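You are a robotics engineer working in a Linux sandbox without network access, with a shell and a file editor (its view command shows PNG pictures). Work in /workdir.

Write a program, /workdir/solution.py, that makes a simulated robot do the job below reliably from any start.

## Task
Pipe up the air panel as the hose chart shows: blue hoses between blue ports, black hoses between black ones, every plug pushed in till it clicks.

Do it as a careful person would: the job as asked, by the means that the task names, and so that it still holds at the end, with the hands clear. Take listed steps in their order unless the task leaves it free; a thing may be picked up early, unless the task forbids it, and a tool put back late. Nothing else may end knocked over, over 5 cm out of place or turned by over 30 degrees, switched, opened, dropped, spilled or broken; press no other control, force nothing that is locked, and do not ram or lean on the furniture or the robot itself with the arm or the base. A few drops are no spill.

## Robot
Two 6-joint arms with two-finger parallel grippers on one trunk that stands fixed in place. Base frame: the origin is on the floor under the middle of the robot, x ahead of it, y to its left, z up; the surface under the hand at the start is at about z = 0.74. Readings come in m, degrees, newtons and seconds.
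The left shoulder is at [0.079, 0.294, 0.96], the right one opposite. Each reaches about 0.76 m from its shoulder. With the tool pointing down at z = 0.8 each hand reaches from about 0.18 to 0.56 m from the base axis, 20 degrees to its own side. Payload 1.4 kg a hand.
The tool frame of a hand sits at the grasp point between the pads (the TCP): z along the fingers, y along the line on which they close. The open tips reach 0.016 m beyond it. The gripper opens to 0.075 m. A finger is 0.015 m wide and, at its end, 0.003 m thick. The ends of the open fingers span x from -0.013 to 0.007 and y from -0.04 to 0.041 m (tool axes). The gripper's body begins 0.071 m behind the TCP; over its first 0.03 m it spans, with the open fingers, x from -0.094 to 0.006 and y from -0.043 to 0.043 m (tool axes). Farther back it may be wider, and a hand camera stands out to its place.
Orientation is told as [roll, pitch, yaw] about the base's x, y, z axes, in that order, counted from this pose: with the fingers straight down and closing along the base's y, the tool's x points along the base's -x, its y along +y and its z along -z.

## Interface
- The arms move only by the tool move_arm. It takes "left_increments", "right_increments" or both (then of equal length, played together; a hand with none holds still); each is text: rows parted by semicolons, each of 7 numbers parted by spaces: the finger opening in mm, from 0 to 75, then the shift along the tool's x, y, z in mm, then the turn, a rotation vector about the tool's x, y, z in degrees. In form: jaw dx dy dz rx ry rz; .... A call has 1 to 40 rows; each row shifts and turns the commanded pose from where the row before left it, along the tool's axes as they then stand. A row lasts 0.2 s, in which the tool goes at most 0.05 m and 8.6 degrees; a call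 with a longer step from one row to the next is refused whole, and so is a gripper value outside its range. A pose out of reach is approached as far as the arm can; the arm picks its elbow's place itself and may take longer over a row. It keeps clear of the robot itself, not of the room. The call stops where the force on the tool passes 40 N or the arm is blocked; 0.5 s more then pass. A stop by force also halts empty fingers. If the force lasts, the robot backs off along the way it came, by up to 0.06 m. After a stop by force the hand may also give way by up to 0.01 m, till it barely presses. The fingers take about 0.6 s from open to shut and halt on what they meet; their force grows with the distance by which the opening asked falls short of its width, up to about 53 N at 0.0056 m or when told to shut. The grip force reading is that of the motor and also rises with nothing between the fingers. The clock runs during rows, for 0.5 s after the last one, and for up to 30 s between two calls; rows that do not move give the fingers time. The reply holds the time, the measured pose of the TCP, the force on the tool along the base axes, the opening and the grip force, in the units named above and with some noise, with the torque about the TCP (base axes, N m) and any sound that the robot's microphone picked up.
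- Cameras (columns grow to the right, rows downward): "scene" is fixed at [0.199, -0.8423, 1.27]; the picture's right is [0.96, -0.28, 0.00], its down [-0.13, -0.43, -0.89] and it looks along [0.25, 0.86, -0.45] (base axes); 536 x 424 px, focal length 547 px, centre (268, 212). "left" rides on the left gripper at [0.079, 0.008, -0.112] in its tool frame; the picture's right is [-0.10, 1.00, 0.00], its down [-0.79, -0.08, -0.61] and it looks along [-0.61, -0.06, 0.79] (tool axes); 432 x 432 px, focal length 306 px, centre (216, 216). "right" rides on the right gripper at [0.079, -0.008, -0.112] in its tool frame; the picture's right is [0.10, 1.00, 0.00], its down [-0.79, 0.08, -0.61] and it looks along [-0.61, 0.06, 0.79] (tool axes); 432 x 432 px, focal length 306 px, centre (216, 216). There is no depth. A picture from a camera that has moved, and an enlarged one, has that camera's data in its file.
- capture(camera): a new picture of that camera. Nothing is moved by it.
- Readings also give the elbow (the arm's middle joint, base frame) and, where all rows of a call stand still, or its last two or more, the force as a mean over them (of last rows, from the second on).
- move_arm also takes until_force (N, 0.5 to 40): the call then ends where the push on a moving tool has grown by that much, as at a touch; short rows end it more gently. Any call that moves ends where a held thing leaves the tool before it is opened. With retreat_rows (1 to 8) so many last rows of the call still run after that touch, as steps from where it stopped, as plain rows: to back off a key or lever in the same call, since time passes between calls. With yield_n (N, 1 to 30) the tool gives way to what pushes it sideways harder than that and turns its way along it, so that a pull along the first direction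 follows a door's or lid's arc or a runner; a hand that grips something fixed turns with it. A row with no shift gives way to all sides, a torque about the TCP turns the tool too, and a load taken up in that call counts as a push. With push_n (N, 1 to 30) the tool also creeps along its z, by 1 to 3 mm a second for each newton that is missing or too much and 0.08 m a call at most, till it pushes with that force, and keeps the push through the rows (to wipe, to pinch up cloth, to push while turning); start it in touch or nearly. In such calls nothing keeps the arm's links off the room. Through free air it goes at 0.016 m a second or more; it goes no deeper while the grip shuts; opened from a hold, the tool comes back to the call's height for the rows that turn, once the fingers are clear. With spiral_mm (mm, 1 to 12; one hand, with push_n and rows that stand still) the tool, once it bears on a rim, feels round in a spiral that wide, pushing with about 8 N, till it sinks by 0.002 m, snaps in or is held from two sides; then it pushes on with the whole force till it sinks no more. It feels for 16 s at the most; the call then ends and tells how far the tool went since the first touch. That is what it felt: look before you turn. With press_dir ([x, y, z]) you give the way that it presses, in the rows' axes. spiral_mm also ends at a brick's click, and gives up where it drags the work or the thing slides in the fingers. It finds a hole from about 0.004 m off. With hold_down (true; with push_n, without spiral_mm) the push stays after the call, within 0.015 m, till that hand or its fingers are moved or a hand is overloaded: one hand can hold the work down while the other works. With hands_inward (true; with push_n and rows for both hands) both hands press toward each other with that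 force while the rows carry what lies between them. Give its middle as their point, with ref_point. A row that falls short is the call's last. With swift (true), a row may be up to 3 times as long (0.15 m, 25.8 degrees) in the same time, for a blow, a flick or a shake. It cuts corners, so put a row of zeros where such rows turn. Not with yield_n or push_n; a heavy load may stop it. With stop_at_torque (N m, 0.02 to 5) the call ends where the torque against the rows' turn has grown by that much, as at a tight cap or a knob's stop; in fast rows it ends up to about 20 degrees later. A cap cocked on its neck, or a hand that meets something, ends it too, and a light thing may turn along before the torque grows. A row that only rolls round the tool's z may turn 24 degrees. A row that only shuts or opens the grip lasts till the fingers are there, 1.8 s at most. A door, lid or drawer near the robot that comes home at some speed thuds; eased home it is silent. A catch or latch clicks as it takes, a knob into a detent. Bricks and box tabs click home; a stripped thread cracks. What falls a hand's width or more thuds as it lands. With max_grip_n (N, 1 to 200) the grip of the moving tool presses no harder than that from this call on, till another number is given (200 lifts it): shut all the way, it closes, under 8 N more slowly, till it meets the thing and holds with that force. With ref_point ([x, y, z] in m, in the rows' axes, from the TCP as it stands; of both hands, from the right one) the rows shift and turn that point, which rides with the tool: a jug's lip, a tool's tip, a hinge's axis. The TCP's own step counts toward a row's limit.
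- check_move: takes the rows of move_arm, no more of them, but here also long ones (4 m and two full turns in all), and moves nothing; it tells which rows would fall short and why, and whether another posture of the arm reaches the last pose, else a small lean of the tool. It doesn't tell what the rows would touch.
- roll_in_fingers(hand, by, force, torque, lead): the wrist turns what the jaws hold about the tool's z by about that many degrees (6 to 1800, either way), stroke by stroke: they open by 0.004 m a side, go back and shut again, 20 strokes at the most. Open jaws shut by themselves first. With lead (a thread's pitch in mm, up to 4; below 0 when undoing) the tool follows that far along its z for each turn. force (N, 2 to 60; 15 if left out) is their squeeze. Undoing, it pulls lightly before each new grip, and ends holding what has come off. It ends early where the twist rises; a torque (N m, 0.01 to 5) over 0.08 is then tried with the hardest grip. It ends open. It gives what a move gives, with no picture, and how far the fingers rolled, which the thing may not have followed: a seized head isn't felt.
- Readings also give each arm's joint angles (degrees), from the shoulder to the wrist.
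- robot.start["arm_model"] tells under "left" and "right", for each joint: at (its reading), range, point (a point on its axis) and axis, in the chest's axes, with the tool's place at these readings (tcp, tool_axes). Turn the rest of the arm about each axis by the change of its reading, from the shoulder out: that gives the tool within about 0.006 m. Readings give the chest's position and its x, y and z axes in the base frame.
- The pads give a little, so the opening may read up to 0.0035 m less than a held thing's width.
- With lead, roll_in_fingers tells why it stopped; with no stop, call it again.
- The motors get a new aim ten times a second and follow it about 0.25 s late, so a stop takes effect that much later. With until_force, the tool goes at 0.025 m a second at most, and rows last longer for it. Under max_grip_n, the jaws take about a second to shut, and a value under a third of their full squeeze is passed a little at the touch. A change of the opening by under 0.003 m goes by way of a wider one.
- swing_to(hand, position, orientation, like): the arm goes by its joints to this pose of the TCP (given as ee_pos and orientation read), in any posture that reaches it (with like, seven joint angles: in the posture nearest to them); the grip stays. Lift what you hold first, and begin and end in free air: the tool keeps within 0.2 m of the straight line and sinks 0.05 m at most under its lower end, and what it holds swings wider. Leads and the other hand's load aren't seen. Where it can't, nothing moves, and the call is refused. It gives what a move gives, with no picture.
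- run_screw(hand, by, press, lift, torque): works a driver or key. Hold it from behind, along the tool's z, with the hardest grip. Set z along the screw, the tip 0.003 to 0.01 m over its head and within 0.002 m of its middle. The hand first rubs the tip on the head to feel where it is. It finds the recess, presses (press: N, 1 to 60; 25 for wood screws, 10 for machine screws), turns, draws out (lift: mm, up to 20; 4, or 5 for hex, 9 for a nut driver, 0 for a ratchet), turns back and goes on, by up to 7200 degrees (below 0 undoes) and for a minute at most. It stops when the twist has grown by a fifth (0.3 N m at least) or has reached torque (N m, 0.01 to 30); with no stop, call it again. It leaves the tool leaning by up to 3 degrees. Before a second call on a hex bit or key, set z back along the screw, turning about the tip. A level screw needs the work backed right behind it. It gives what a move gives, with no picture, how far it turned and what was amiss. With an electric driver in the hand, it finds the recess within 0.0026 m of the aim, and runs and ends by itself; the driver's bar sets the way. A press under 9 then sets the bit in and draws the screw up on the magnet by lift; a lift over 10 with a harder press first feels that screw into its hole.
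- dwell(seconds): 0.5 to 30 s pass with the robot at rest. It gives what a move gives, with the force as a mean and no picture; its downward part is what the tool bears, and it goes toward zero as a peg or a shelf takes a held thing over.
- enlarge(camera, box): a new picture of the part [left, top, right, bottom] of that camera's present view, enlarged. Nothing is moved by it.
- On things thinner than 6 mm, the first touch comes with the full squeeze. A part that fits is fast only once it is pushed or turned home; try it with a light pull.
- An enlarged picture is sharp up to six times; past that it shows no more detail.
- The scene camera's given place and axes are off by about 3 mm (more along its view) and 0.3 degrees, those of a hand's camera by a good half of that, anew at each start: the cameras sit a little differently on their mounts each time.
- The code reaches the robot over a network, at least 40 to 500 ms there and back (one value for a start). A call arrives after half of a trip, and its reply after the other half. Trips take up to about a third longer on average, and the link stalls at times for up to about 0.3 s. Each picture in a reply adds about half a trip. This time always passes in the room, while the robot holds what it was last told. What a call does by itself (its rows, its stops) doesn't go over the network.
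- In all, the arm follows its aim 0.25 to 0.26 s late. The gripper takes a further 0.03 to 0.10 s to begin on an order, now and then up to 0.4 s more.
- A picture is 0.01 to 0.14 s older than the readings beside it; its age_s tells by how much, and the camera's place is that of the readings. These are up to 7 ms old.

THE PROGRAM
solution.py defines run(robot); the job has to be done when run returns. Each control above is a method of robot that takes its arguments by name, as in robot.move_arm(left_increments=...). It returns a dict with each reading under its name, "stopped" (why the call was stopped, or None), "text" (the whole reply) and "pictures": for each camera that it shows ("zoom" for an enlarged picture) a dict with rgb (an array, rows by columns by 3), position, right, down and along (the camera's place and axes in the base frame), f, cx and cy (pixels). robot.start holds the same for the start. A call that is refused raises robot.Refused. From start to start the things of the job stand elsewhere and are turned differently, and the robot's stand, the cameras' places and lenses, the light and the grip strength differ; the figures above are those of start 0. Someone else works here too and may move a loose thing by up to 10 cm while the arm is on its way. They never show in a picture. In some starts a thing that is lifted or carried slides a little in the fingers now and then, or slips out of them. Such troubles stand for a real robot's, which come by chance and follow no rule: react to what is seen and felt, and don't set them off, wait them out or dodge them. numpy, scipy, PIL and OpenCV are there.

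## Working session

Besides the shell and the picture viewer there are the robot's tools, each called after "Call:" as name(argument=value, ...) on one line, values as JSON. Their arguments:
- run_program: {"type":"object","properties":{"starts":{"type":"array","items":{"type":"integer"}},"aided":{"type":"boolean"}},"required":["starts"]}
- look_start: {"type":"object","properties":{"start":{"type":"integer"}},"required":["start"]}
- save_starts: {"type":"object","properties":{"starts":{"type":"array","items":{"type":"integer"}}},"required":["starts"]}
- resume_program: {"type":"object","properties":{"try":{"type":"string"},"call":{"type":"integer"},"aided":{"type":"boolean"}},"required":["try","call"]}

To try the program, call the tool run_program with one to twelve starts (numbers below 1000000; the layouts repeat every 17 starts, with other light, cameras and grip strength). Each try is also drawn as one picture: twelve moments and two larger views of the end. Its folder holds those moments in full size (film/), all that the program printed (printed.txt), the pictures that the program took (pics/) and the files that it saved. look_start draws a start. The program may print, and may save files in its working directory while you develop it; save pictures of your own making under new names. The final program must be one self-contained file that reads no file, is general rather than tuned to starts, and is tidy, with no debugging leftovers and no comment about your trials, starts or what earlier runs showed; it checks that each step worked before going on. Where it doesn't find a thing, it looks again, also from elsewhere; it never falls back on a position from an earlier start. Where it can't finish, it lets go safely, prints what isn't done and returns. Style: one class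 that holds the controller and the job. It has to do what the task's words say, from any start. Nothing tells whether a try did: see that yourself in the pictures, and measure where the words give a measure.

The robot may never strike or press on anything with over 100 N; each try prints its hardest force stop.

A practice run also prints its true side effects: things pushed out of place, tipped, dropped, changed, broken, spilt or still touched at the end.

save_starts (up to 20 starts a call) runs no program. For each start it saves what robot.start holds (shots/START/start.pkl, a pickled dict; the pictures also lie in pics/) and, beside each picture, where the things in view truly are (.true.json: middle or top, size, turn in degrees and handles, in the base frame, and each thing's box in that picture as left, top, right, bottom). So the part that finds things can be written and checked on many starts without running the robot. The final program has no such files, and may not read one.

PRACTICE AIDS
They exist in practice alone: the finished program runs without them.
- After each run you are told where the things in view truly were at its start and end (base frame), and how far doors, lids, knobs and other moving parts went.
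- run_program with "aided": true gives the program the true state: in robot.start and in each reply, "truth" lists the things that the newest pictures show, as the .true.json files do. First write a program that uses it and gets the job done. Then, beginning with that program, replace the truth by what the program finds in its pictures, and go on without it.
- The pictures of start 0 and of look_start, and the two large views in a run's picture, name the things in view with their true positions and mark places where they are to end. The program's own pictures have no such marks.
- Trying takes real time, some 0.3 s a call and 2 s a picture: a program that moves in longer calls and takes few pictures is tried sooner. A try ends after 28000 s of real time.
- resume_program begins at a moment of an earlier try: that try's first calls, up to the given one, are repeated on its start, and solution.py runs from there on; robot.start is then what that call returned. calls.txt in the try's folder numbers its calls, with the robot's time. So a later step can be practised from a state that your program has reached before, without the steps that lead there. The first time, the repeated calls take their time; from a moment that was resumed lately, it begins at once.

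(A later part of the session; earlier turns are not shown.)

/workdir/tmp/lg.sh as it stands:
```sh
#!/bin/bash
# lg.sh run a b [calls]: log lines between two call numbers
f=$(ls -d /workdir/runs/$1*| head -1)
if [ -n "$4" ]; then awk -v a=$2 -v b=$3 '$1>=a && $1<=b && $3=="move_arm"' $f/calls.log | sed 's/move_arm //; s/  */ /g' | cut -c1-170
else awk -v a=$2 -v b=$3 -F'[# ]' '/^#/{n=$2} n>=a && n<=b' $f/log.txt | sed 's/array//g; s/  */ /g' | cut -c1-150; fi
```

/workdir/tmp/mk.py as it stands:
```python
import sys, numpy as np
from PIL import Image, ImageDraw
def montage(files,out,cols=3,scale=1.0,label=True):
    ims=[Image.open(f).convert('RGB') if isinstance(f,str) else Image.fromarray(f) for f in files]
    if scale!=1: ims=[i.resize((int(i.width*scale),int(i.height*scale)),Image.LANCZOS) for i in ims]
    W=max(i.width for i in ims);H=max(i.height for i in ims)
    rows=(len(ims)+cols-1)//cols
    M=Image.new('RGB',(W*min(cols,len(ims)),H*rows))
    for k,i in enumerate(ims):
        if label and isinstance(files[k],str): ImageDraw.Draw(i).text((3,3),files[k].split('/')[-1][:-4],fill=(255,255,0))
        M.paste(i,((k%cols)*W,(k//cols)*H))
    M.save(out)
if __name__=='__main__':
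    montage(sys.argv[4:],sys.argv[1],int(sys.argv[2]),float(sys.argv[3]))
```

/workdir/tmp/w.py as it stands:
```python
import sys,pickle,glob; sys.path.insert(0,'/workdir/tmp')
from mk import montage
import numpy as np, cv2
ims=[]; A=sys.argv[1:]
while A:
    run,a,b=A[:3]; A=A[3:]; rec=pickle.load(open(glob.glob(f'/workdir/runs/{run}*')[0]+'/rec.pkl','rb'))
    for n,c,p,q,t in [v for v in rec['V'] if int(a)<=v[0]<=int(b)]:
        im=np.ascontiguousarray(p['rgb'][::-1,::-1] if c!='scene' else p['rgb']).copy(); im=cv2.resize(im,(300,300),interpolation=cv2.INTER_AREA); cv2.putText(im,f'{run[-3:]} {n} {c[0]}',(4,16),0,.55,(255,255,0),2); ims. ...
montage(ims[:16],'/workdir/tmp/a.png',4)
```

View /workdir/tmp/a.png

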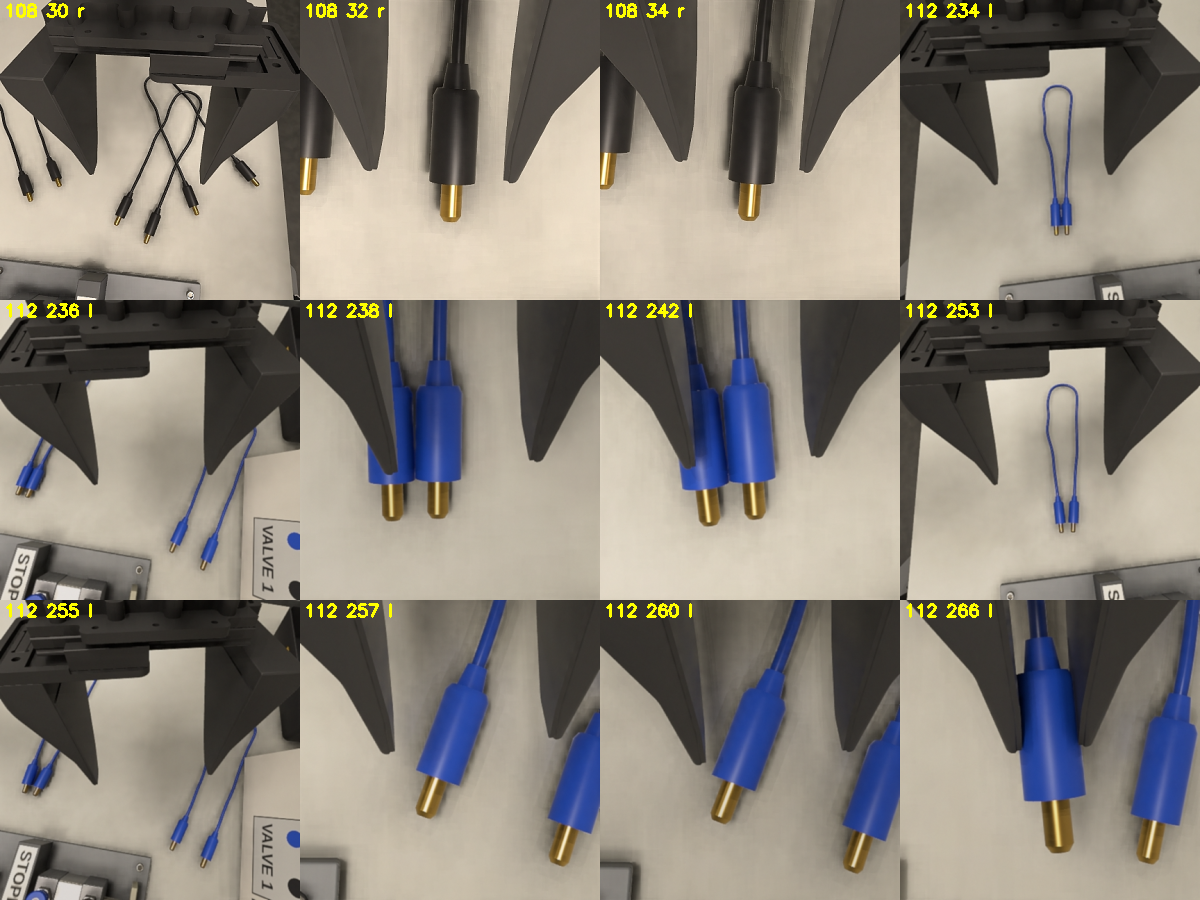

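```bash
cd /workdir; tmp/lg.sh 020_start113 232 252 | grep -v LAG; tmp/lg.sh 020_start113 247 251 c; echo;  tmp/lg.sh 020_start113 316 323 c; echo; tmp/lg.sh 020_start114 324 329 c; tmp/lg.sh 020_start114 386 432 | grep -v LAG;  tmp/lg.sh 020_start114 405 428 c; python3 tmp/w.py 020_start113 245 259 020_start114 404 446
```

```text
#232 t479 grip left c [0.403 0.215 0.747] err [-3.6 4.4 -0. ] tilt 90/90 w 0.0113
#234 t482 held left True tip [20.1 -0.3 28.3] ang 38.0 side -0.0 out 25.8 off 0.4 c [0.405 0.215 0.784] err [-2.9 4.5 0.4] tilt 90/90
#234 t482 STEP (2, 10) held ['left'] seated [0, 1, 3, 8, 9, 11]
#234 t482 meeting [0.319 0.213 0.901] holder [0.345 0.259 1.261] yaw -0 bend 81
#240 t506 hanging c [0.339 0.21 0.905] err [1.6 6.6 0. ] tilt 2/2 moved [20.2 -2.6 8.3]
#243 t521 hanging c [0.335 0.208 0.905] err [-1.1 4. -0.5] tilt 2/2 moved [-3.8 -1.7 -0.5]
#246 t524 hanging c [0.338 0.206 0.905] err [ 1.5 2. -0.3] tilt 1/2 moved [ 2.6 -2.1 0.2]
#247 t527 grip right c [0.338 0.206 0.905] err [3.5 0. 0.7] tilt 1/2 w 0.012
#248 t527 held right True tip [23.7 0.4 24.9] ang 30.2 side 0.6 out 26.9 off -0.8 c [0.335 0.208 0.905] err [1.5 2. 0.5] tilt 2/2
#248 t527 STEP (2, 10) held ['left', 'right'] seated [0, 1, 3, 8, 9, 11]
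#249 t537 !! move_arm stopped in row 39 (right hand): the force on the tool passed its limit at 40 N (the readings are from after the stop); the comma
EJECT blue: the move was stopped in row 39 (right hand): the force on the tool passed its limit at 40 N (the readings are from after the stop); the co
#249 t537 LOOSE 0 [0.396, 0.069, 1.127] 15
#249 t537 STEP (2, 10) held ['left', 'right'] seated [0, 1, 3, 8, 9, 11]
#251 t544 at ports {'left': 2, 'right': 10} {'left': 2, 'right': 47}
#252 t544 held left True tip [18.6 -0.5 28.1] ang 38.0 side -0.4 out 24.6 off 1.2 c [0.395 0.013 0.867] err [-0.3 4.4 -1.8] tilt 1/2
247 527.1 | r [0.329 0.2 0.915] lag [1.3 0.5 1.3] F [-3.1, -7.4, -0.4] w 12.0 
249 536.9 | l [0.387 0.074 1.133] lag [ 4.2 -2.9 35.1] F [2.2, -6.7, 5.8] w 11.3 | r [ 0.447 -0.103 1.236] lag [-18. 6.9 29. ] F [1.7, 2.1, -2.7] w 12.0 
250 541.1 | l [0.387 0.01 1.032] lag [-2. 10.3 -7.7] F [-2.2, 5.6, -3.3] w 11.3 | r [ 0.479 -0.126 1.051] lag [ 5.7 2.8 11.8] F [0.3, 1.3, 2.6] w 11.9 
251 544.3 | l [0.384 0.013 0.877] lag [-7. 15.2 -4.4] F [-0.7, 0.1, 2.5] w 11.3 | r [ 0.476 -0.126 0.885] lag [0.5 2.4 3.8] F [0.8, -1.2, 2.7] w 11.9 

316 653.8 | r [ 0.294 -0.169 0.768] lag [0.6 1.8 2.8] F [-0.9, 1.3, 3.8] w 28.4 
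317 655.1 | r [ 0.293 -0.167 0.769] lag [ 0.2 -0.7 -1.5] F [1.6, -1.6, -4.3] w 28.4 
319 657.0 | r [ 0.292 -0.163 0.758] lag [0.8 0.3 0.3] F [0.0, -1.2, 3.3] w 28.4 
320 658.5 | r [ 0.292 -0.162 0.756] lag [-0.3 1.3 4.7] F [-8.6, -6.7, 31.9] w 28.1 
321 659.6 | r [ 0.291 -0.161 0.759] lag [-1. 1.5 7.9] F [-3.9, -2.2, 12.3] w 22.6 
322 662.2 | r [ 0.289 -0.161 0.76 ] lag [-1.8 0.2 0.7] F [-6.0, -3.7, 16.9] w 27.6 
323 663.8 | r [ 0.291 -0.188 0.789] lag [ 1.2 1.1 -0. ] F [0.7, 1.0, -4.7] w 27.8 

325 623.2 | r [ 0.309 -0.206 0.763] lag [-0.8 2.1 5.6] F [-1.2, -1.0, 13.6] w 33.5 
326 624.3 | r [ 0.309 -0.207 0.763] lag [-1.2 6.3 12.9] F [-0.8, -3.1, 17.8] w 33.0 
327 625.5 | r [ 0.309 -0.207 0.762] lag [-0.8 7.7 17. ] F [-4.7, -2.3, 29.4] w 33.0 
328 627.0 | r [ 0.309 -0.206 0.766] lag [-1.7 8.7 31.9] F [-1.6, -3.6, 19.6] w 33.4 
329 628.6 | l [0.293 0.36 1.077] lag [ 2.6 -0. -1.9] F [-4.1, -0.3, -3.9] w 27.8 
#388 t755 held right True tip [15.5 0.8 30. ] ang 32.4 side 0.7 out 22.8 off 6.8 c [ 0.442 -0.153 0.869] err [-10.5 2.8 -0.3] tilt 1/2
#392 t759 port (([ 0.442 , -0.1494, 0.7956]), ([ 0.5, 4.5, -0.2]))
#392 t759 held right True tip [15.4 0.8 29.9] ang 34.5 side 0.3 out 22.9 off 6.0 c [ 0.442 -0.154 0.838] err [-10.7 1.8 0.8] tilt 3/1
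#395 t762 port (([ 0.4404, -0.1508, 0.7963]), ([-1.6, -1.4, 0.7]))
#395 t762 held right True tip [15.5 0.8 30. ] ang 32.5 side 0.2 out 22.8 off 6.8 c [ 0.443 -0.149 0.825] err [-11.2 2.3 0.1] tilt 2/1
#399 t766 port (([ 0.442 , -0.1518, 0.7958]), ([ 1. , -1. , -0.3]))
#399 t766 held right True tip [15.2 0.7 29.8] ang 34.1 side 0.1 out 22.6 off 6.2 c [ 0.442 -0.151 0.826] err [-10.5 0.2 0.4] tilt 2/1
#401 t767 port (([ 0.4417, -0.15 , 0.7961]), ([-0.2, 1.8, 0.3]))
#401 t767 held right True tip [16.1 1. 29.1] ang 34.4 side 0.1 out 22.9 off 5.0 c [ 0.441 -0.153 0.825] err [-11.7 1.1 1. ] tilt 0/1
#407 t778 !! move_arm stopped in row 4 (right hand): the force on the tool passed its limit at 42 N (the readings are from after the stop); the comman
STOPPER black: the move was stopped in row 4 (right hand): the force on the tool passed its limit at 42 N (the readings are from after the stop); the 
#409 t781 STEP (5, 7) held ['right'] seated [0, 1, 2, 3, 7, 8, 9, 10, 11]
#411 t789 at ports {'right': 5} {'right': 47}
#412 t789 held right True tip [15.3 1.4 27.6] ang 35.4 side 15.2 out 21.1 off 3.7 c [ 0.442 -0.16 0.864] err [-7. -2.7 -1.9] tilt 16/17
#416 t793 port (([ 0.4413, -0.1515, 0.7957]), ([-0.2, 2.3, -0.1]))
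#416 t793 held right False tip [15.3 1.4 27.6] ang 35.4 side 15.2 out 21.1 off 3.7 c [ 0.443 -0.154 0.837] err [-7.2 -2.7 1. ] tilt 0/22
#419 t796 port (([ 0.4403, -0.1517, 0.7962]), ([-0.9, -0.2, 0.4]))
#419 t796 held right False tip [15.3 1.4 27.6] ang 35.4 side 15.2 out 21.1 off 3.7 c [ 0.442 -0.151 0.825] err [-8.4 -2. 0.5] tilt 0/22
#428 t814 pushed right False calls 9 gap [0.9 0.7 6.5] 
#429 t814 held right False tip [15.3 1.4 27.6] ang 35.4 side 15.2 out 21.1 off 3.7 c [ 0.437 -0.15 0.818] err [-6.8 -2.2 1.7] tilt 2/27
#432 t817 port (([ 0.4388, -0.1549, 0.7967]), ([-2.8, -1.1, 0.9]))
#432 t817 held right False tip [15.3 1.4 27.6] ang 35.4 side 15.2 out 21.1 off 3.7 c [ 0.44 -0.154 0.836] err [-6.5 -2.4 0.6] tilt 0/29
405 775.0 | r [ 0.431 -0.162 0.815] lag [18.6 15.9 27.7] F [-12.0, -7.9, 23.7] w 11.5 
406 776.5 | r [ 0.429 -0.162 0.81 ] lag [21.7 19.9 31.4] F [-10.2, -7.9, 25.0] w 11.5 
407 778.0 | r [ 0.434 -0.16 0.815] lag [29. 25.8 46. ] F [-8.7, -7.6, 14.5] w 11.5 
408 779.5 | l [0.293 0.359 1.076] lag [ 1.8 0.4 -1.3] F [-3.5, -1.6, -4.5] w 27.5 
409 780.8 | l [0.298 0.36 1.038] lag [-2.1 -0.2 -1.9] F [3.9, 1.6, 2.6] w 27.5 
410 785.5 | r [ 0.436 -0.163 1.029] lag [ 4. 2.2 -6.4] F [-5.6, 1.8, -3.7] w 11.5 
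411 788.7 | r [ 0.429 -0.166 0.871] lag [-5. 0.3 -4.8] F [-1.0, -0.1, 3.1] w 11.5 
413 790.8 | r [ 0.427 -0.16 0.841] lag [-6.3 0.7 -5.8] F [0.6, -0.9, 3.1] w 11.5 
414 791.9 | r [ 0.429 -0.16 0.843] lag [-3.6 0.3 -5.2] F [-1.6, -0.9, -3.4] w 11.5 
415 793.1 | r [ 0.429 -0.159 0.843] lag [-2.7 0.5 -4.3] F [2.1, -0.9, -4.9] w 11.5 
417 794.8 | r [ 0.425 -0.159 0.828] lag [-5.6 -1.5 -6. ] F [-1.9, -1.2, 3.1] w 11.5 
418 796.1 | r [ 0.428 -0.157 0.83 ] lag [-5.2 -3.1 -6.9] F [-2.8, -2.2, -0.1] w 11.5 
420 798.5 | r [ 0.428 -0.157 0.822] lag [-3.1 -1.8 -2.9] F [-1.2, -0.6, 5.5] w 11.5 
421 800.6 | r [ 0.428 -0.158 0.821] lag [ 8.6 4.7 10.6] F [0.7, 1.0, 3.2] w 11.5 
422 802.4 | r [ 0.427 -0.157 0.82 ] lag [17. 8.2 20.3] F [-0.9, 0.0, 6.0] w 11.5 
423 803.9 | r [ 0.425 -0.158 0.817] lag [22.7 11.1 26. ] F [1.1, 0.3, 11.4] w 11.5 
424 805.6 | r [ 0.425 -0.157 0.815] lag [28.5 14.3 32.7] F [-9.7, -3.0, 20.3] w 11.5 
425 807.4 | r [ 0.423 -0.159 0.811] lag [33.6 16.2 38.2] F [-6.4, -2.7, 22.9] w 11.5 
426 808.9 | r [ 0.426 -0.157 0.807] lag [40.3 20. 44.4] F [-14.3, -5.6, 30.4] w 11.5 
427 811.6 | r [ 0.43 -0.154 0.816] lag [1.9 1.3 5.9] F [-16.9, -10.3, 18.6] w 11.5 
428 813.8 | r [ 0.423 -0.156 0.823] lag [-2.7 0.3 -4.4] F [0.3, 0.3, -4.2] w 11.5 
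```

View /workdir/tmp/a.png

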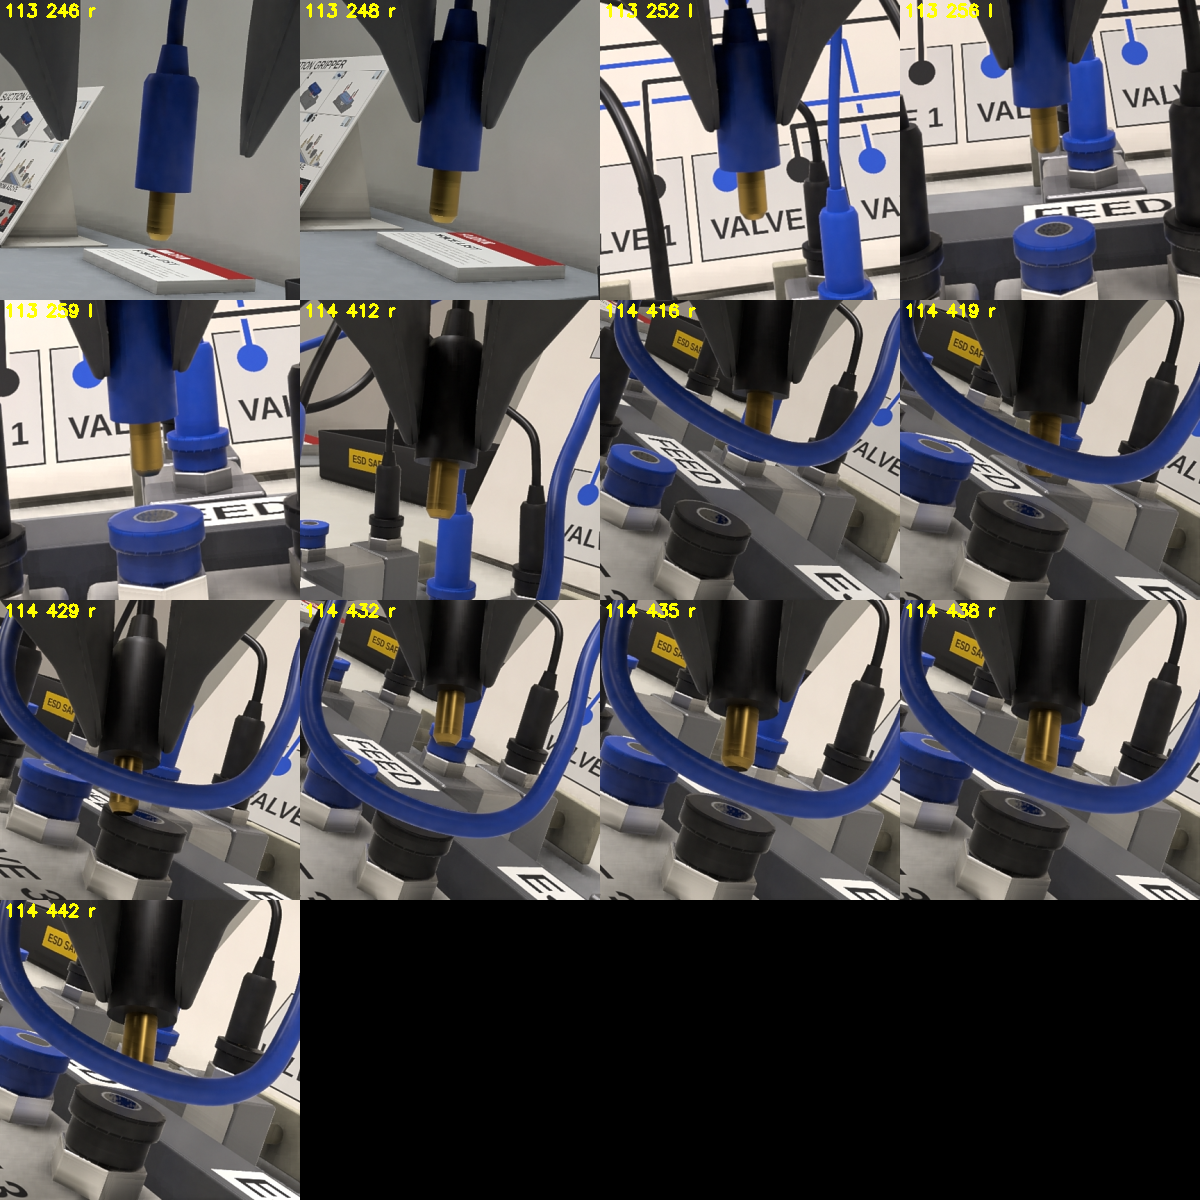

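```bash
cd /workdir/tmp; cat > t24.py <<'E'
import re,glob,sys,numpy as np
np.set_printoptions(precision=1,suppress=True,linewidth=200)
OK=[];BAD=[];M=[]
for d in sorted(glob.glob(f'/workdir/runs/{sys.argv[1]}_*')):
    C={}
    for l in open(d+'/calls.log'):
        m=re.search(r'^(\d+) .*?\| [lr] \[(.*?)\] lag \[(.*?)\] F \[(.*?)\]',l)
        if m: C[int(m.group(1))]=(np.array(m.group(2).split(),float),np.array(m.group(4).split(','),float),'snap' in l)
    for l in open(d+'/log.txt'):
        m=re.search(r'^#(\d+) .*pushed (\w+) (\w+) calls (\d+) gap \[(.*?)\](.*)',l)
        if not m: continue
        n,k,g=int(m.group(1)),int(m.group(4)),np.array(m.group(5).split(),float); ns=[i for i in range(n-k+1,n+1) if i in C]
        z0=C[max(i for i in C if i<=n-k)][0][2]; dz=[round((C[i][0][2]-z0)*1000+g[2]) for i in ns]
        if m.group(3)=='True':
            s=[j for j,i in enumerate(ns) if C[i][2]][0]; OK.append((s,dz[:s+1])); t=re.search(r'\[(.*?)\]',m.group(6))
            if t: M.append((m.group(2),*np.array(t.group(1).split(),float)))
        else: BAD.append((d[-3:],n,dz[:7]))
print('snap at',np.bincount([s for s,_ in OK]))
for k in range(5): print(k,np.percentile([dz[k] for s,dz in OK if s>k],[0,5,50,95,100]))
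print('at snap',np.percentile([dz[-1] for s,dz in OK],[0,5,50,95,100]))
for b in BAD: print(b)
for h in('left','right'): A=np.array([m[1:] for m in M if m[0]==h]); print(h,len(A),np.percentile(A,[0,10,50,90,100],axis=0).T.tolist())
E
python3 t24.py 020
```

```text
snap at [ 0  0 17 85 19  1  3]
0 [-6. -5. -4. -2. -1.]
1 [-9. -8. -6. -4. -3.]
2 [-13. -12. -10.  -6.  -4.]
3 [-16. -14. -12.  -8.  -7.]
4 [-15.  -14.4 -10.5  -9.2  -9. ]
at snap [-26. -18. -15. -13. -12.]
('106', 369, [-4, -7, -11, -13, -16, -18, -23])
('106', 412, [-2, -3, -4, -5, -6, -8, -10])
('106', 477, [-1, -3, -4, -5, -8, -11, -15])
('108', 326, [-2, -3, -4, -6, -8, -8, -8])
('109', 148, [-1, -2, -3, -5, -7, -10, -14])
('111', 238, [-2, -4, -6, -8, -10, -13, -19])
('113', 270, [-2, -3, -4, -5, -7, -10, -14])
('113', 405, [1, 1, -1, -3, -4, -5, -10])
('114', 220, [-1, -3, -5, -7, -9, -13, -19])
('114', 428, [-2, -3, -4, -7, -9, -12, -16])
('114', 451, [-2, -3, -4, -5, -7, -8, -10])
('114', 469, [-1, -2, -3, -5, -8, -10, -13])
('114', 488, [-2, -3, -4, -6, -7, -8, -11])
('114', 510, [-2, -3, -4, -6, -8, -10, -13])
('114', 531, [0, 0, -3, -6, -8, -10, -14])
left 63 [[-76.8, -1.76, -0.5, 0.8600000000000009, 1.7], [-1.1, -0.78, 0.2, 0.8800000000000004, 72.0]]
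right 62 [[-49.5, -1.4, -0.3, 0.9, 3.0], [-47.4, -0.69, 0.15000000000000002, 0.8899999999999999, 1.8]]
```

```bash
cd /workdir; tmp/lg.sh 020_start107 385 460 | grep -v "^ \|Trace" | cut -c1-130 | head -24; echo; tmp/lg.sh 020_start105 405 500 | grep -v "port\|held [lr]" | cut -c1-130 | head -24;  python3 tmp/w.py 020_start107 378 400 020_start105 410 470
```

```text
#385 t754 STEP (4, 6) held [] seated [0, 1, 2, 3, 5, 7, 8, 9, 10, 11]
#397 t777 survey left [196 -48 -8] c [0.689 0.106 0.748] err [-11. 14.6 2. ] tilt 90/90 head 128
STOPPER blue: the plug isn't where it was
#404 t797 STEP (4, 6) held [] seated [0, 1, 2, 3, 5, 7, 8, 9, 10, 11]
#416 t820 survey left [ 24 -48 0] c [0.69 0.086 0.748] err [-10.5 -4.9 2. ] tilt 90/90 head -68
STOPPER blue: a pose is out of reach
#422 t838 STEP (4, 6) held [] seated [0, 1, 2, 3, 5, 7, 8, 9, 10, 11]
#434 t861 survey left [ 24 -48 0] c [0.69 0.088 0.748] err [-10.3 -2.7 2. ] tilt 90/90 head -68
STOPPER blue: a pose is out of reach
#440 t879 STEP (4, 6) held [] seated [0, 1, 2, 3, 5, 7, 8, 9, 10, 11]
#452 t902 survey left [ 24 -48 0] c [0.689 0.087 0.748] err [-11.1 -3.7 2. ] tilt 90/90 head -72
STOPPER blue: a pose is out of reach
job.Setback: a pose is out of reach
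#454 t910 END seated [0, 1, 2, 3, 5, 7, 8, 9, 10, 11]

#405 t746 pushed right True calls 6 gap [ 0.7 -0.7 7.2] true miss (ahead,left) [-49.2 -47.4] tilt 1
#408 t754 STEP (4, 6) held [] seated [0, 1, 2, 3, 5, 7, 8, 9, 10, 11]
#412 t761 survey left [188 31 -16] c [0.669 0.038 0.747] err [6.8 1.5 1.2] tilt 90/90 head -88
STOPPER blue: a pose is out of reach
#416 t770 STEP (4, 6) held [] seated [0, 1, 2, 3, 5, 7, 8, 9, 10, 11]
#426 t787 survey left [ 24 20 -24] c [0.672 0.064 0.747] ax [0.37 0.93 0. ] head 68
STOPPER blue: the plug isn't where it was
#431 t798 STEP (4, 6) held [] seated [0, 1, 2, 3, 5, 7, 8, 9, 10, 11]
#441 t814 survey left [ 24 -48 8] c [0.669 0.041 0.747] err [6.8 3.6 1.2] tilt 90/90 head -92
#452 t834 grip left c [0.671 0.017 0.747] ax [ 0.14 -0.99 0. ] w 0.0042
STOPPER blue: the left hand holds no plug (opening 4.4 mm)
#456 t844 STEP (4, 6) held [] seated [0, 1, 2, 3, 5, 7, 8, 9, 10, 11]
#466 t860 survey left [204 -48 8] c [0.659 0.06 0.747] err [ 8. 22.9 0.2] tilt 90/90 head 84
STOPPER blue: the plug isn't where it was
#471 t876 STEP (4, 6) held [] seated [0, 1, 2, 3, 5, 7, 8, 9, 10, 11]
#481 t892 survey left [180 31 -16] c [0.658 0.039 0.747] err [7.2 2.2 0.2] tilt 90/90 head -84
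#492 t906 grip left c [0.659 0.042 0.745] err [ 1.7 6.1 -1.4] tilt 90/90 w 0.0117
#494 t908 STEP (4, 6) held ['left'] seated [0, 1, 2, 3, 5, 7, 8, 9, 10, 11]
#494 t908 meeting [0.397 0.111 0.901] holder [0.414 0.161 1.264] yaw 0 bend 81
#500 t936 hanging c [0.421 0.106 0.899] err [11.8 4. -0.9] tilt 2/3 moved [24.3 -4.1 2.4]
```

View /workdir/tmp/a.png

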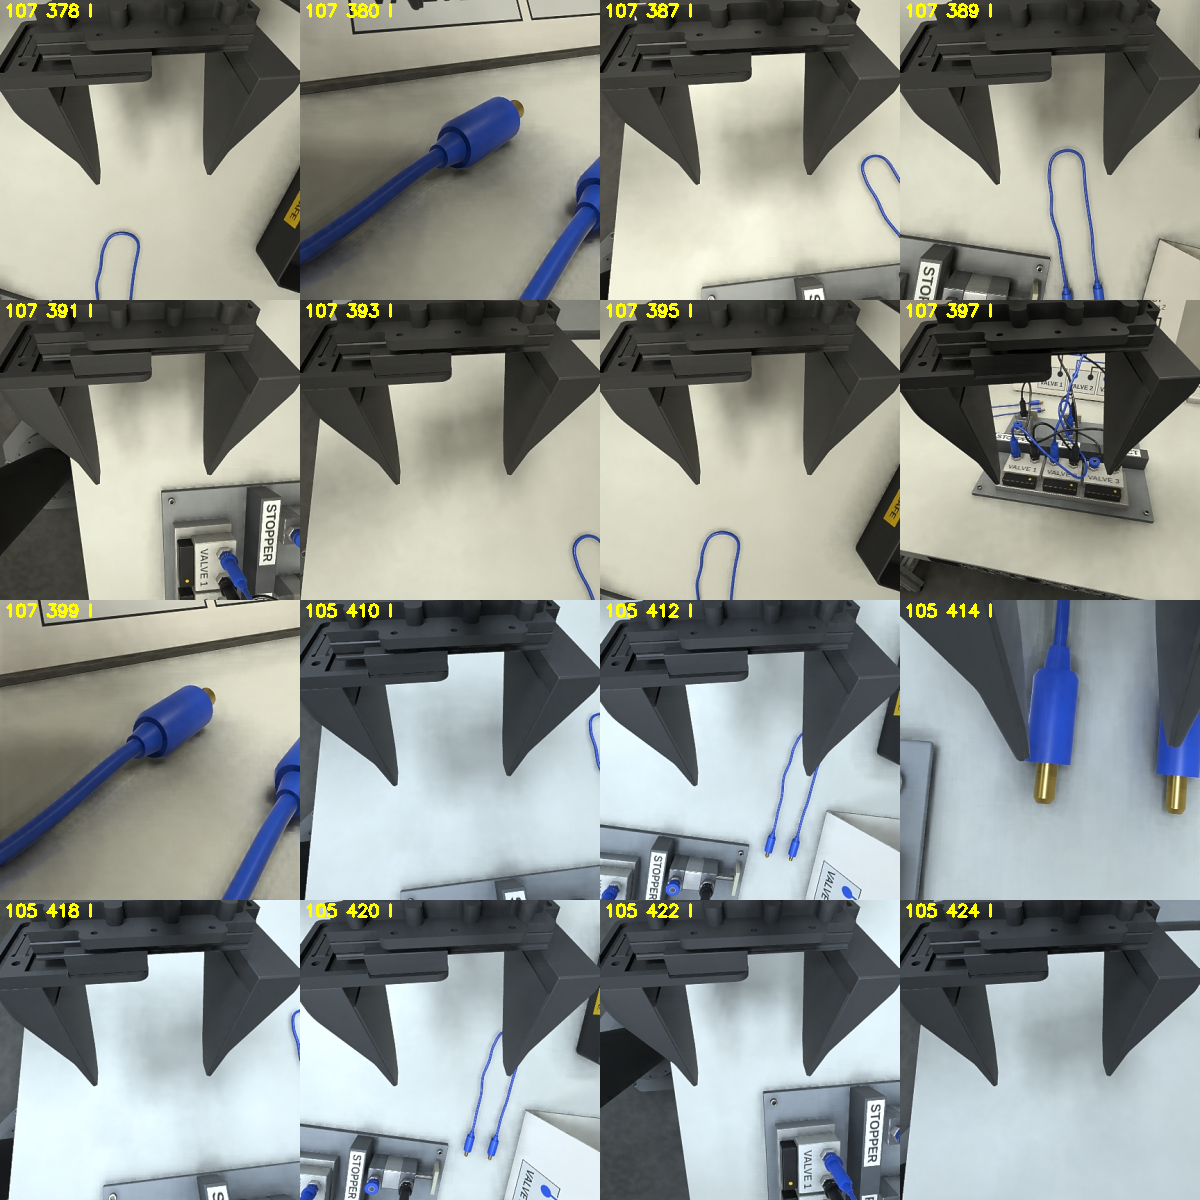

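```bash
cd /workdir/tmp; cat > t25.py <<'E'
import re,glob,sys,numpy as np
np.set_printoptions(precision=1,suppress=True,linewidth=200)
A=[];N=[]
for d in sorted(glob.glob(f'/workdir/runs/{sys.argv[1]}_*')):
    L=open(d+'/log.txt').read().split('\n')
    for i,l in enumerate(L):
        if 'meeting' in l:
            H=[]
            for m in L[i+1:]:
                if 'hanging' in m and m.startswith('#') and 'LAG' not in m: H.append(m)
                elif 'LAG' not in m: break
            if not H: continue
            N.append(len(H)); v=re.search(r'moved \[(.*?)\]',H[0])
            side=1 if float(re.search(r'meeting \[ *\S+ +(\S+)',l).group(1))>float(re.search(r'holder \[ *\S+ +(\S+)',l).group(1)) else -1
            if v: a=np.array(v.group(1).split(),float)*[1,-side,1]; A.append(a)
            if not v or len(H)>5 or np.linalg.norm(a)>45 or any('None' in h or 'err' not in h for h in H): print(d[-3:],len(H),H[0][:110])
print(np.bincount(N),np.percentile(A,[5,50,95],axis=0))
E
python3 t25.py 020; cd ..; tmp/lg.sh 020_start115 96 111 | cut -c1-130; tmp/lg.sh 020_start115 106 111 c;  tmp/lg.sh 020_start112 263 268 c; python3 tmp/w.py 020_start115 98 125 020_start112 270 285
```

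```text
103 3 #187 t388   hanging c [ 0.319 -0.423  0.889] ax [ 0.18  0.03 -0.98] moved [ -57.1 -124.    -7.9]
103 3 #198 t415   hanging None moved None
103 3 #211 t438   hanging None moved None
103 3 #224 t460   hanging None moved None
103 3 #237 t482   hanging None moved None
103 3 #250 t506   hanging None moved None
105 5 #48 t102   hanging c [ 0.466 -0.294  0.899] ax [ 0.    0.07 -1.  ] moved [49.1 -2.7  2.2]
105 3 #258 t483   hanging c [0.443 0.112 0.904] err [14.3  4.9 -0.9] tilt 5/9 moved [46.8 -0.6  7.4]
105 6 #352 t651   hanging c [ 0.412 -0.314  0.908] err [11.9 -8.5  2.6] tilt 2/2 moved [35.1 -5.5 10.9]
106 8 #325 t586   hanging c [ 0.351 -0.341  0.907] ax [ 0.01 -0.02 -1.  ] moved [ 16.3 -13.6  10.1]
107 3 #168 t338   hanging c [ 0.435 -0.248  0.905] ax [ 0.01 -0.01 -1.  ] moved [30.8  2.7  7.1]
108 6 #255 t499   hanging c [0.313 0.257 0.962] err [-7.1  9.3  4.5] tilt 4/5 moved [53.7 49.8 66. ]
108 2 #277 t556   hanging c [0.318 0.265 0.964] err [-5.9 12.4  5.2] tilt 4/5 moved [59.1 57.7 67.6]
108 2 #287 t594   hanging None moved None
108 4 #296 t622   hanging c [0.359 0.226 0.911] err [-4.5  6.9  2.5] tilt 1/1 moved [79.3 16.2 13.9]
108 5 #333 t706   hanging None moved None
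108 4 #355 t766   hanging None moved None
108 3 #371 t814   hanging None moved None
109 6 #184 t357   hanging c [ 0.401 -0.307  0.903] err [ 14.2 -11.3   0.7] tilt 1/2 moved [31.9 -4.4  6. ]
110 4 #185 t416   hanging c [ 0.439 -0.298  0.901] ax [ 0.02 -0.01 -1.  ] moved [24.9 -2.2  4.5]
111 6 #47 t103   hanging c [ 0.437 -0.295  0.904] err [ 9.2 -8.   2.1] tilt 2/2 moved [28.2 -7.9  7.5]
111 5 #196 t364   hanging c [ 0.421 -0.321  0.903] ax [ 0.01 -0.02 -1.  ] moved [ 31.9 -13.9   5.9]
111 6 #360 t669   hanging c [ 0.398 -0.316  0.904] err [ 7.2 -8.9  2.7] tilt 2/2 moved [29.  -9.1  7.1]
112 3 #124 t247   hanging c [0.383 0.275 0.901] err [1.1 7.8 0.5] tilt 3/3 moved [44.7 13.   4. ]
112 3 #359 t739   hanging c [ 0.341 -0.201  0.907] ax [ 0.01 -0.01 -1.  ] moved [22.7 -4.1  9.4]
113 3 #182 t383   hanging c [ 0.379 -0.251  0.904] ax [ 0.01 -0.01 -1.  ] moved [20.  -3.8  6.9]
114 6 #50 t107   hanging c [ 0.446 -0.315  0.9  ] ax [-0.01  0.08 -1.  ] moved [ 44.7 -14.4   3.8]
114 5 #182 t364   hanging c [ 0.426 -0.313  0.903] ax [ 0.04  0.01 -1.  ] moved [ 25.  -13.7   6.6]
[ 0  0  2 40 22  6  6  0  1] [[ 15.3 -15.3  -6.4]
 [ 24.9  -1.6   4.5]
 [ 48.3  15.8  13.4]]
#97 t211 survey left [180 38 0] c [0.314 0.071 0.746] err [-9.9 0.6 0.3] tilt 90/90 head -104
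#107 t228 grip left c [0.313 0.071 0.745] err [-9. 0.5 -1.5] tilt 90/90 w 0.0119
#109 t230 held left True tip [19.1 0.7 28.6] ang 38.3 side 1.0 out 25.3 off 1.2 c [0.312 0.071 0.78 ] err [-10.4 0.7 -1.9] tilt 90
#109 t230 STEP (0, 8) held ['left'] seated [1, 9]
#109 t230 meeting [0.354 0.061 0.9 ] holder [0.38 0.108 1.261] yaw 0 bend 80
#110 t234 LAG 121 ['take_hanging', 'lift_hose', 'travel']
#110 t234 !! move_arm stopped in row 8 (left hand): the held thing left the tool; the commanded pose is now the measured one thud
FEED blue: the move was stopped in row 8 (left hand): the held thing left the tool; the commanded pose is now the measured one
106 225.7 | l [0.315 0.081 0.753] lag [-3.4 -2.9 4.3] F [-2.2, 3.3, 9.8] w 28.0 
107 227.8 | l [0.314 0.081 0.753] lag [-4.1 -3.1 4.6] F [2.2, 3.8, 8.5] w 11.9 
108 230.2 | l [0.315 0.081 0.791] lag [-0.7 -3.9 0.4] F [3.6, 0.1, -4.4] w 11.9 
110 233.6 | l [0.338 0.022 0.895] lag [-39. -61.1 -96.3] F [-0.8, 0.7, 0.9] w 0.0 thud
111 235.3 | r [ 0.293 -0.361 1.078] lag [ 1.9 -2. 0.4] F [-4.1, 2.7, -4.8] w 28.1 
263 528.7 | l [0.608 0.227 0.758] lag [ 0.2 -2.4 5.3] F [-10.8, 0.9, 6.2] w 34.1 
264 530.7 | l [0.608 0.226 0.756] lag [ 0.1 -3.3 4.2] F [-3.8, 0.8, 4.4] w 11.7 
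265 532.9 | l [0.606 0.226 0.791] lag [-0.3 -3.3 -4.8] F [-0.2, 0.4, -3.7] w 11.6 
267 536.1 | l [0.532 0.251 0.925] lag [127.5 -25.8 -74.5] F [-5.4, -1.1, -2.2] w 0.1 thud
268 537.3 | l [0.536 0.249 0.928] lag [ 3.3 -1.9 3.2] F [-8.1, -1.1, -0.7] w 27.8 
```

View /workdir/tmp/a.png

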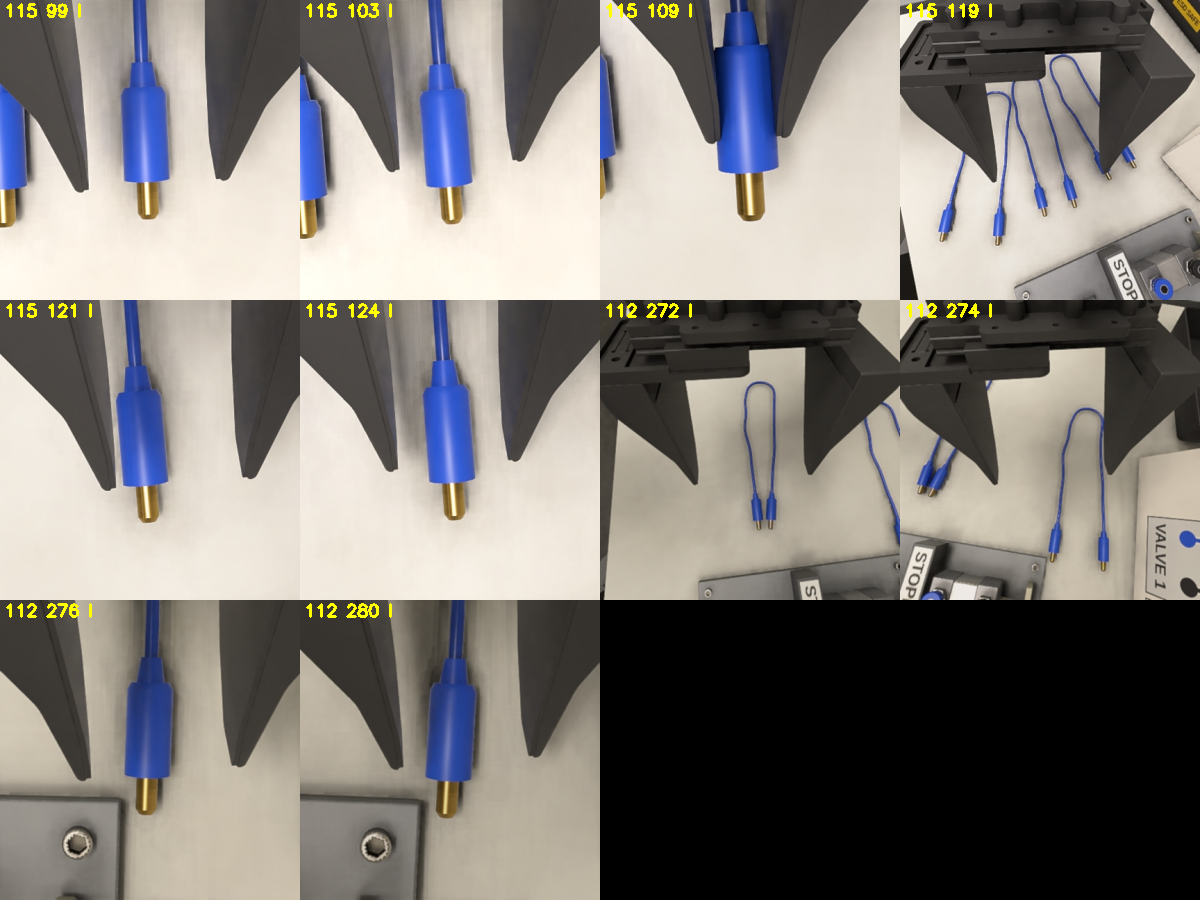

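```bash
cd /workdir/tmp; cat > t26.py <<'E'
import re,glob,sys,numpy as np
np.set_printoptions(precision=1,suppress=True,linewidth=200)
D=[];F=[0,0]
for d in sorted(glob.glob(f'/workdir/runs/{sys.argv[1]}_*')):
    last={}
    for l in open(d+'/log.txt'):
        m=re.search(r' grip (\w+)',l)
        if m: last.pop(m.group(1),0)
        m=re.search(r'pushed (\w+) False',l)
        if m and m.group(1) in last: last[m.group(1)]=(last[m.group(1)][0],'push')
        m=re.search(r'^#(\d+).*held (\w+) (\w+) tip.*ang (\S+) side (\S+) out (\S+) off (\S+)',l)
        if not m: continue
        F[m.group(3)=='True']+=1
        if m.group(3)!='True': continue
        v=np.array(m.groups()[3:],float); h=m.group(2)
        if h in last:
            e=v-last[h][0]
            if abs(e[2])>2.2 or abs(e[0])>6 or abs(e[3])>4.5: print(d[-3:],m.group(1),h,last[h][1],last[h][0],'->',v)
        else: D.append(v)
        last[h]=(v,'')
print(F,np.percentile(D,[0,5,50,95,100],axis=0).T)
E
python3 t26.py 020
```

```text
106 356 left  [27.4 -0.3 29.4  0.4] -> [27.7 -0.3 26.2  0.1]
106 468 left  [37.8 -4.3 31.2 11.6] -> [39.5 -3.8 28.9 10.3]
108 203 left  [30.6  0.  24.2  0.7] -> [ 30.7  -2.4  21.4 -11.1]
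108 207 left  [ 30.7  -2.4  21.4 -11.1] -> [30.5  0.3 25.1 -0.1]
108 311 left  [38.1 -0.2 22.9  3.8] -> [40.  -2.9 19.9 -3.3]
109 417 right  [30.1 -0.4 25.6 -0.3] -> [ 29.4  -5.3  25.5 -11.7]
109 420 right  [ 29.4  -5.3  25.5 -11.7] -> [31.3 -0.7 25.4 -1.8]
110 199 left  [30.9 -0.2 28.9 -0.5] -> [31.6 -0.2 25.  -1.9]
110 272 left  [39.4 -1.1 28.   7. ] -> [33.1 -1.3 27.8  4.7]
110 431 right  [31.7 -0.1 26.  -0.1] -> [32.2  0.2 28.3  1.6]
111 214 left  [28.9  0.1 30.6  1.2] -> [30.  -0.2 27.7 -0.5]
111 477 right  [32.6 -0.2 25.5 -2.2] -> [32.5 -0.6 29.2 -2. ]
111 481 right  [32.5 -0.6 29.2 -2. ] -> [30.4 -0.7 25.7 -2.6]
112 198 left  [29.6 -0.9 27.2 -4. ] -> [27.3  6.4 30.3 -0.6]
112 201 left  [27.3  6.4 30.3 -0.6] -> [30.4 -0.4 26.8 -4.2]
114 519 right push [35.4 15.2 21.1  3.7] -> [33.8 17.3 18.4 -4.9]
115 216 left  [28.6  0.3 26.8 -2. ] -> [31.   0.2 29.1 -1.4]
115 409 left  [38.5  0.1 24.7  1.1] -> [37.9  1.1 27.2  0.8]
[45, 610] [[-18.   27.3  32.5  38.8  46.2]
 [ -5.3  -1.4   0.    1.    1.7]
 [ 22.9  24.4  26.1  29.3  30.6]
 [ -4.7  -3.    0.7   8.   10.4]]
```

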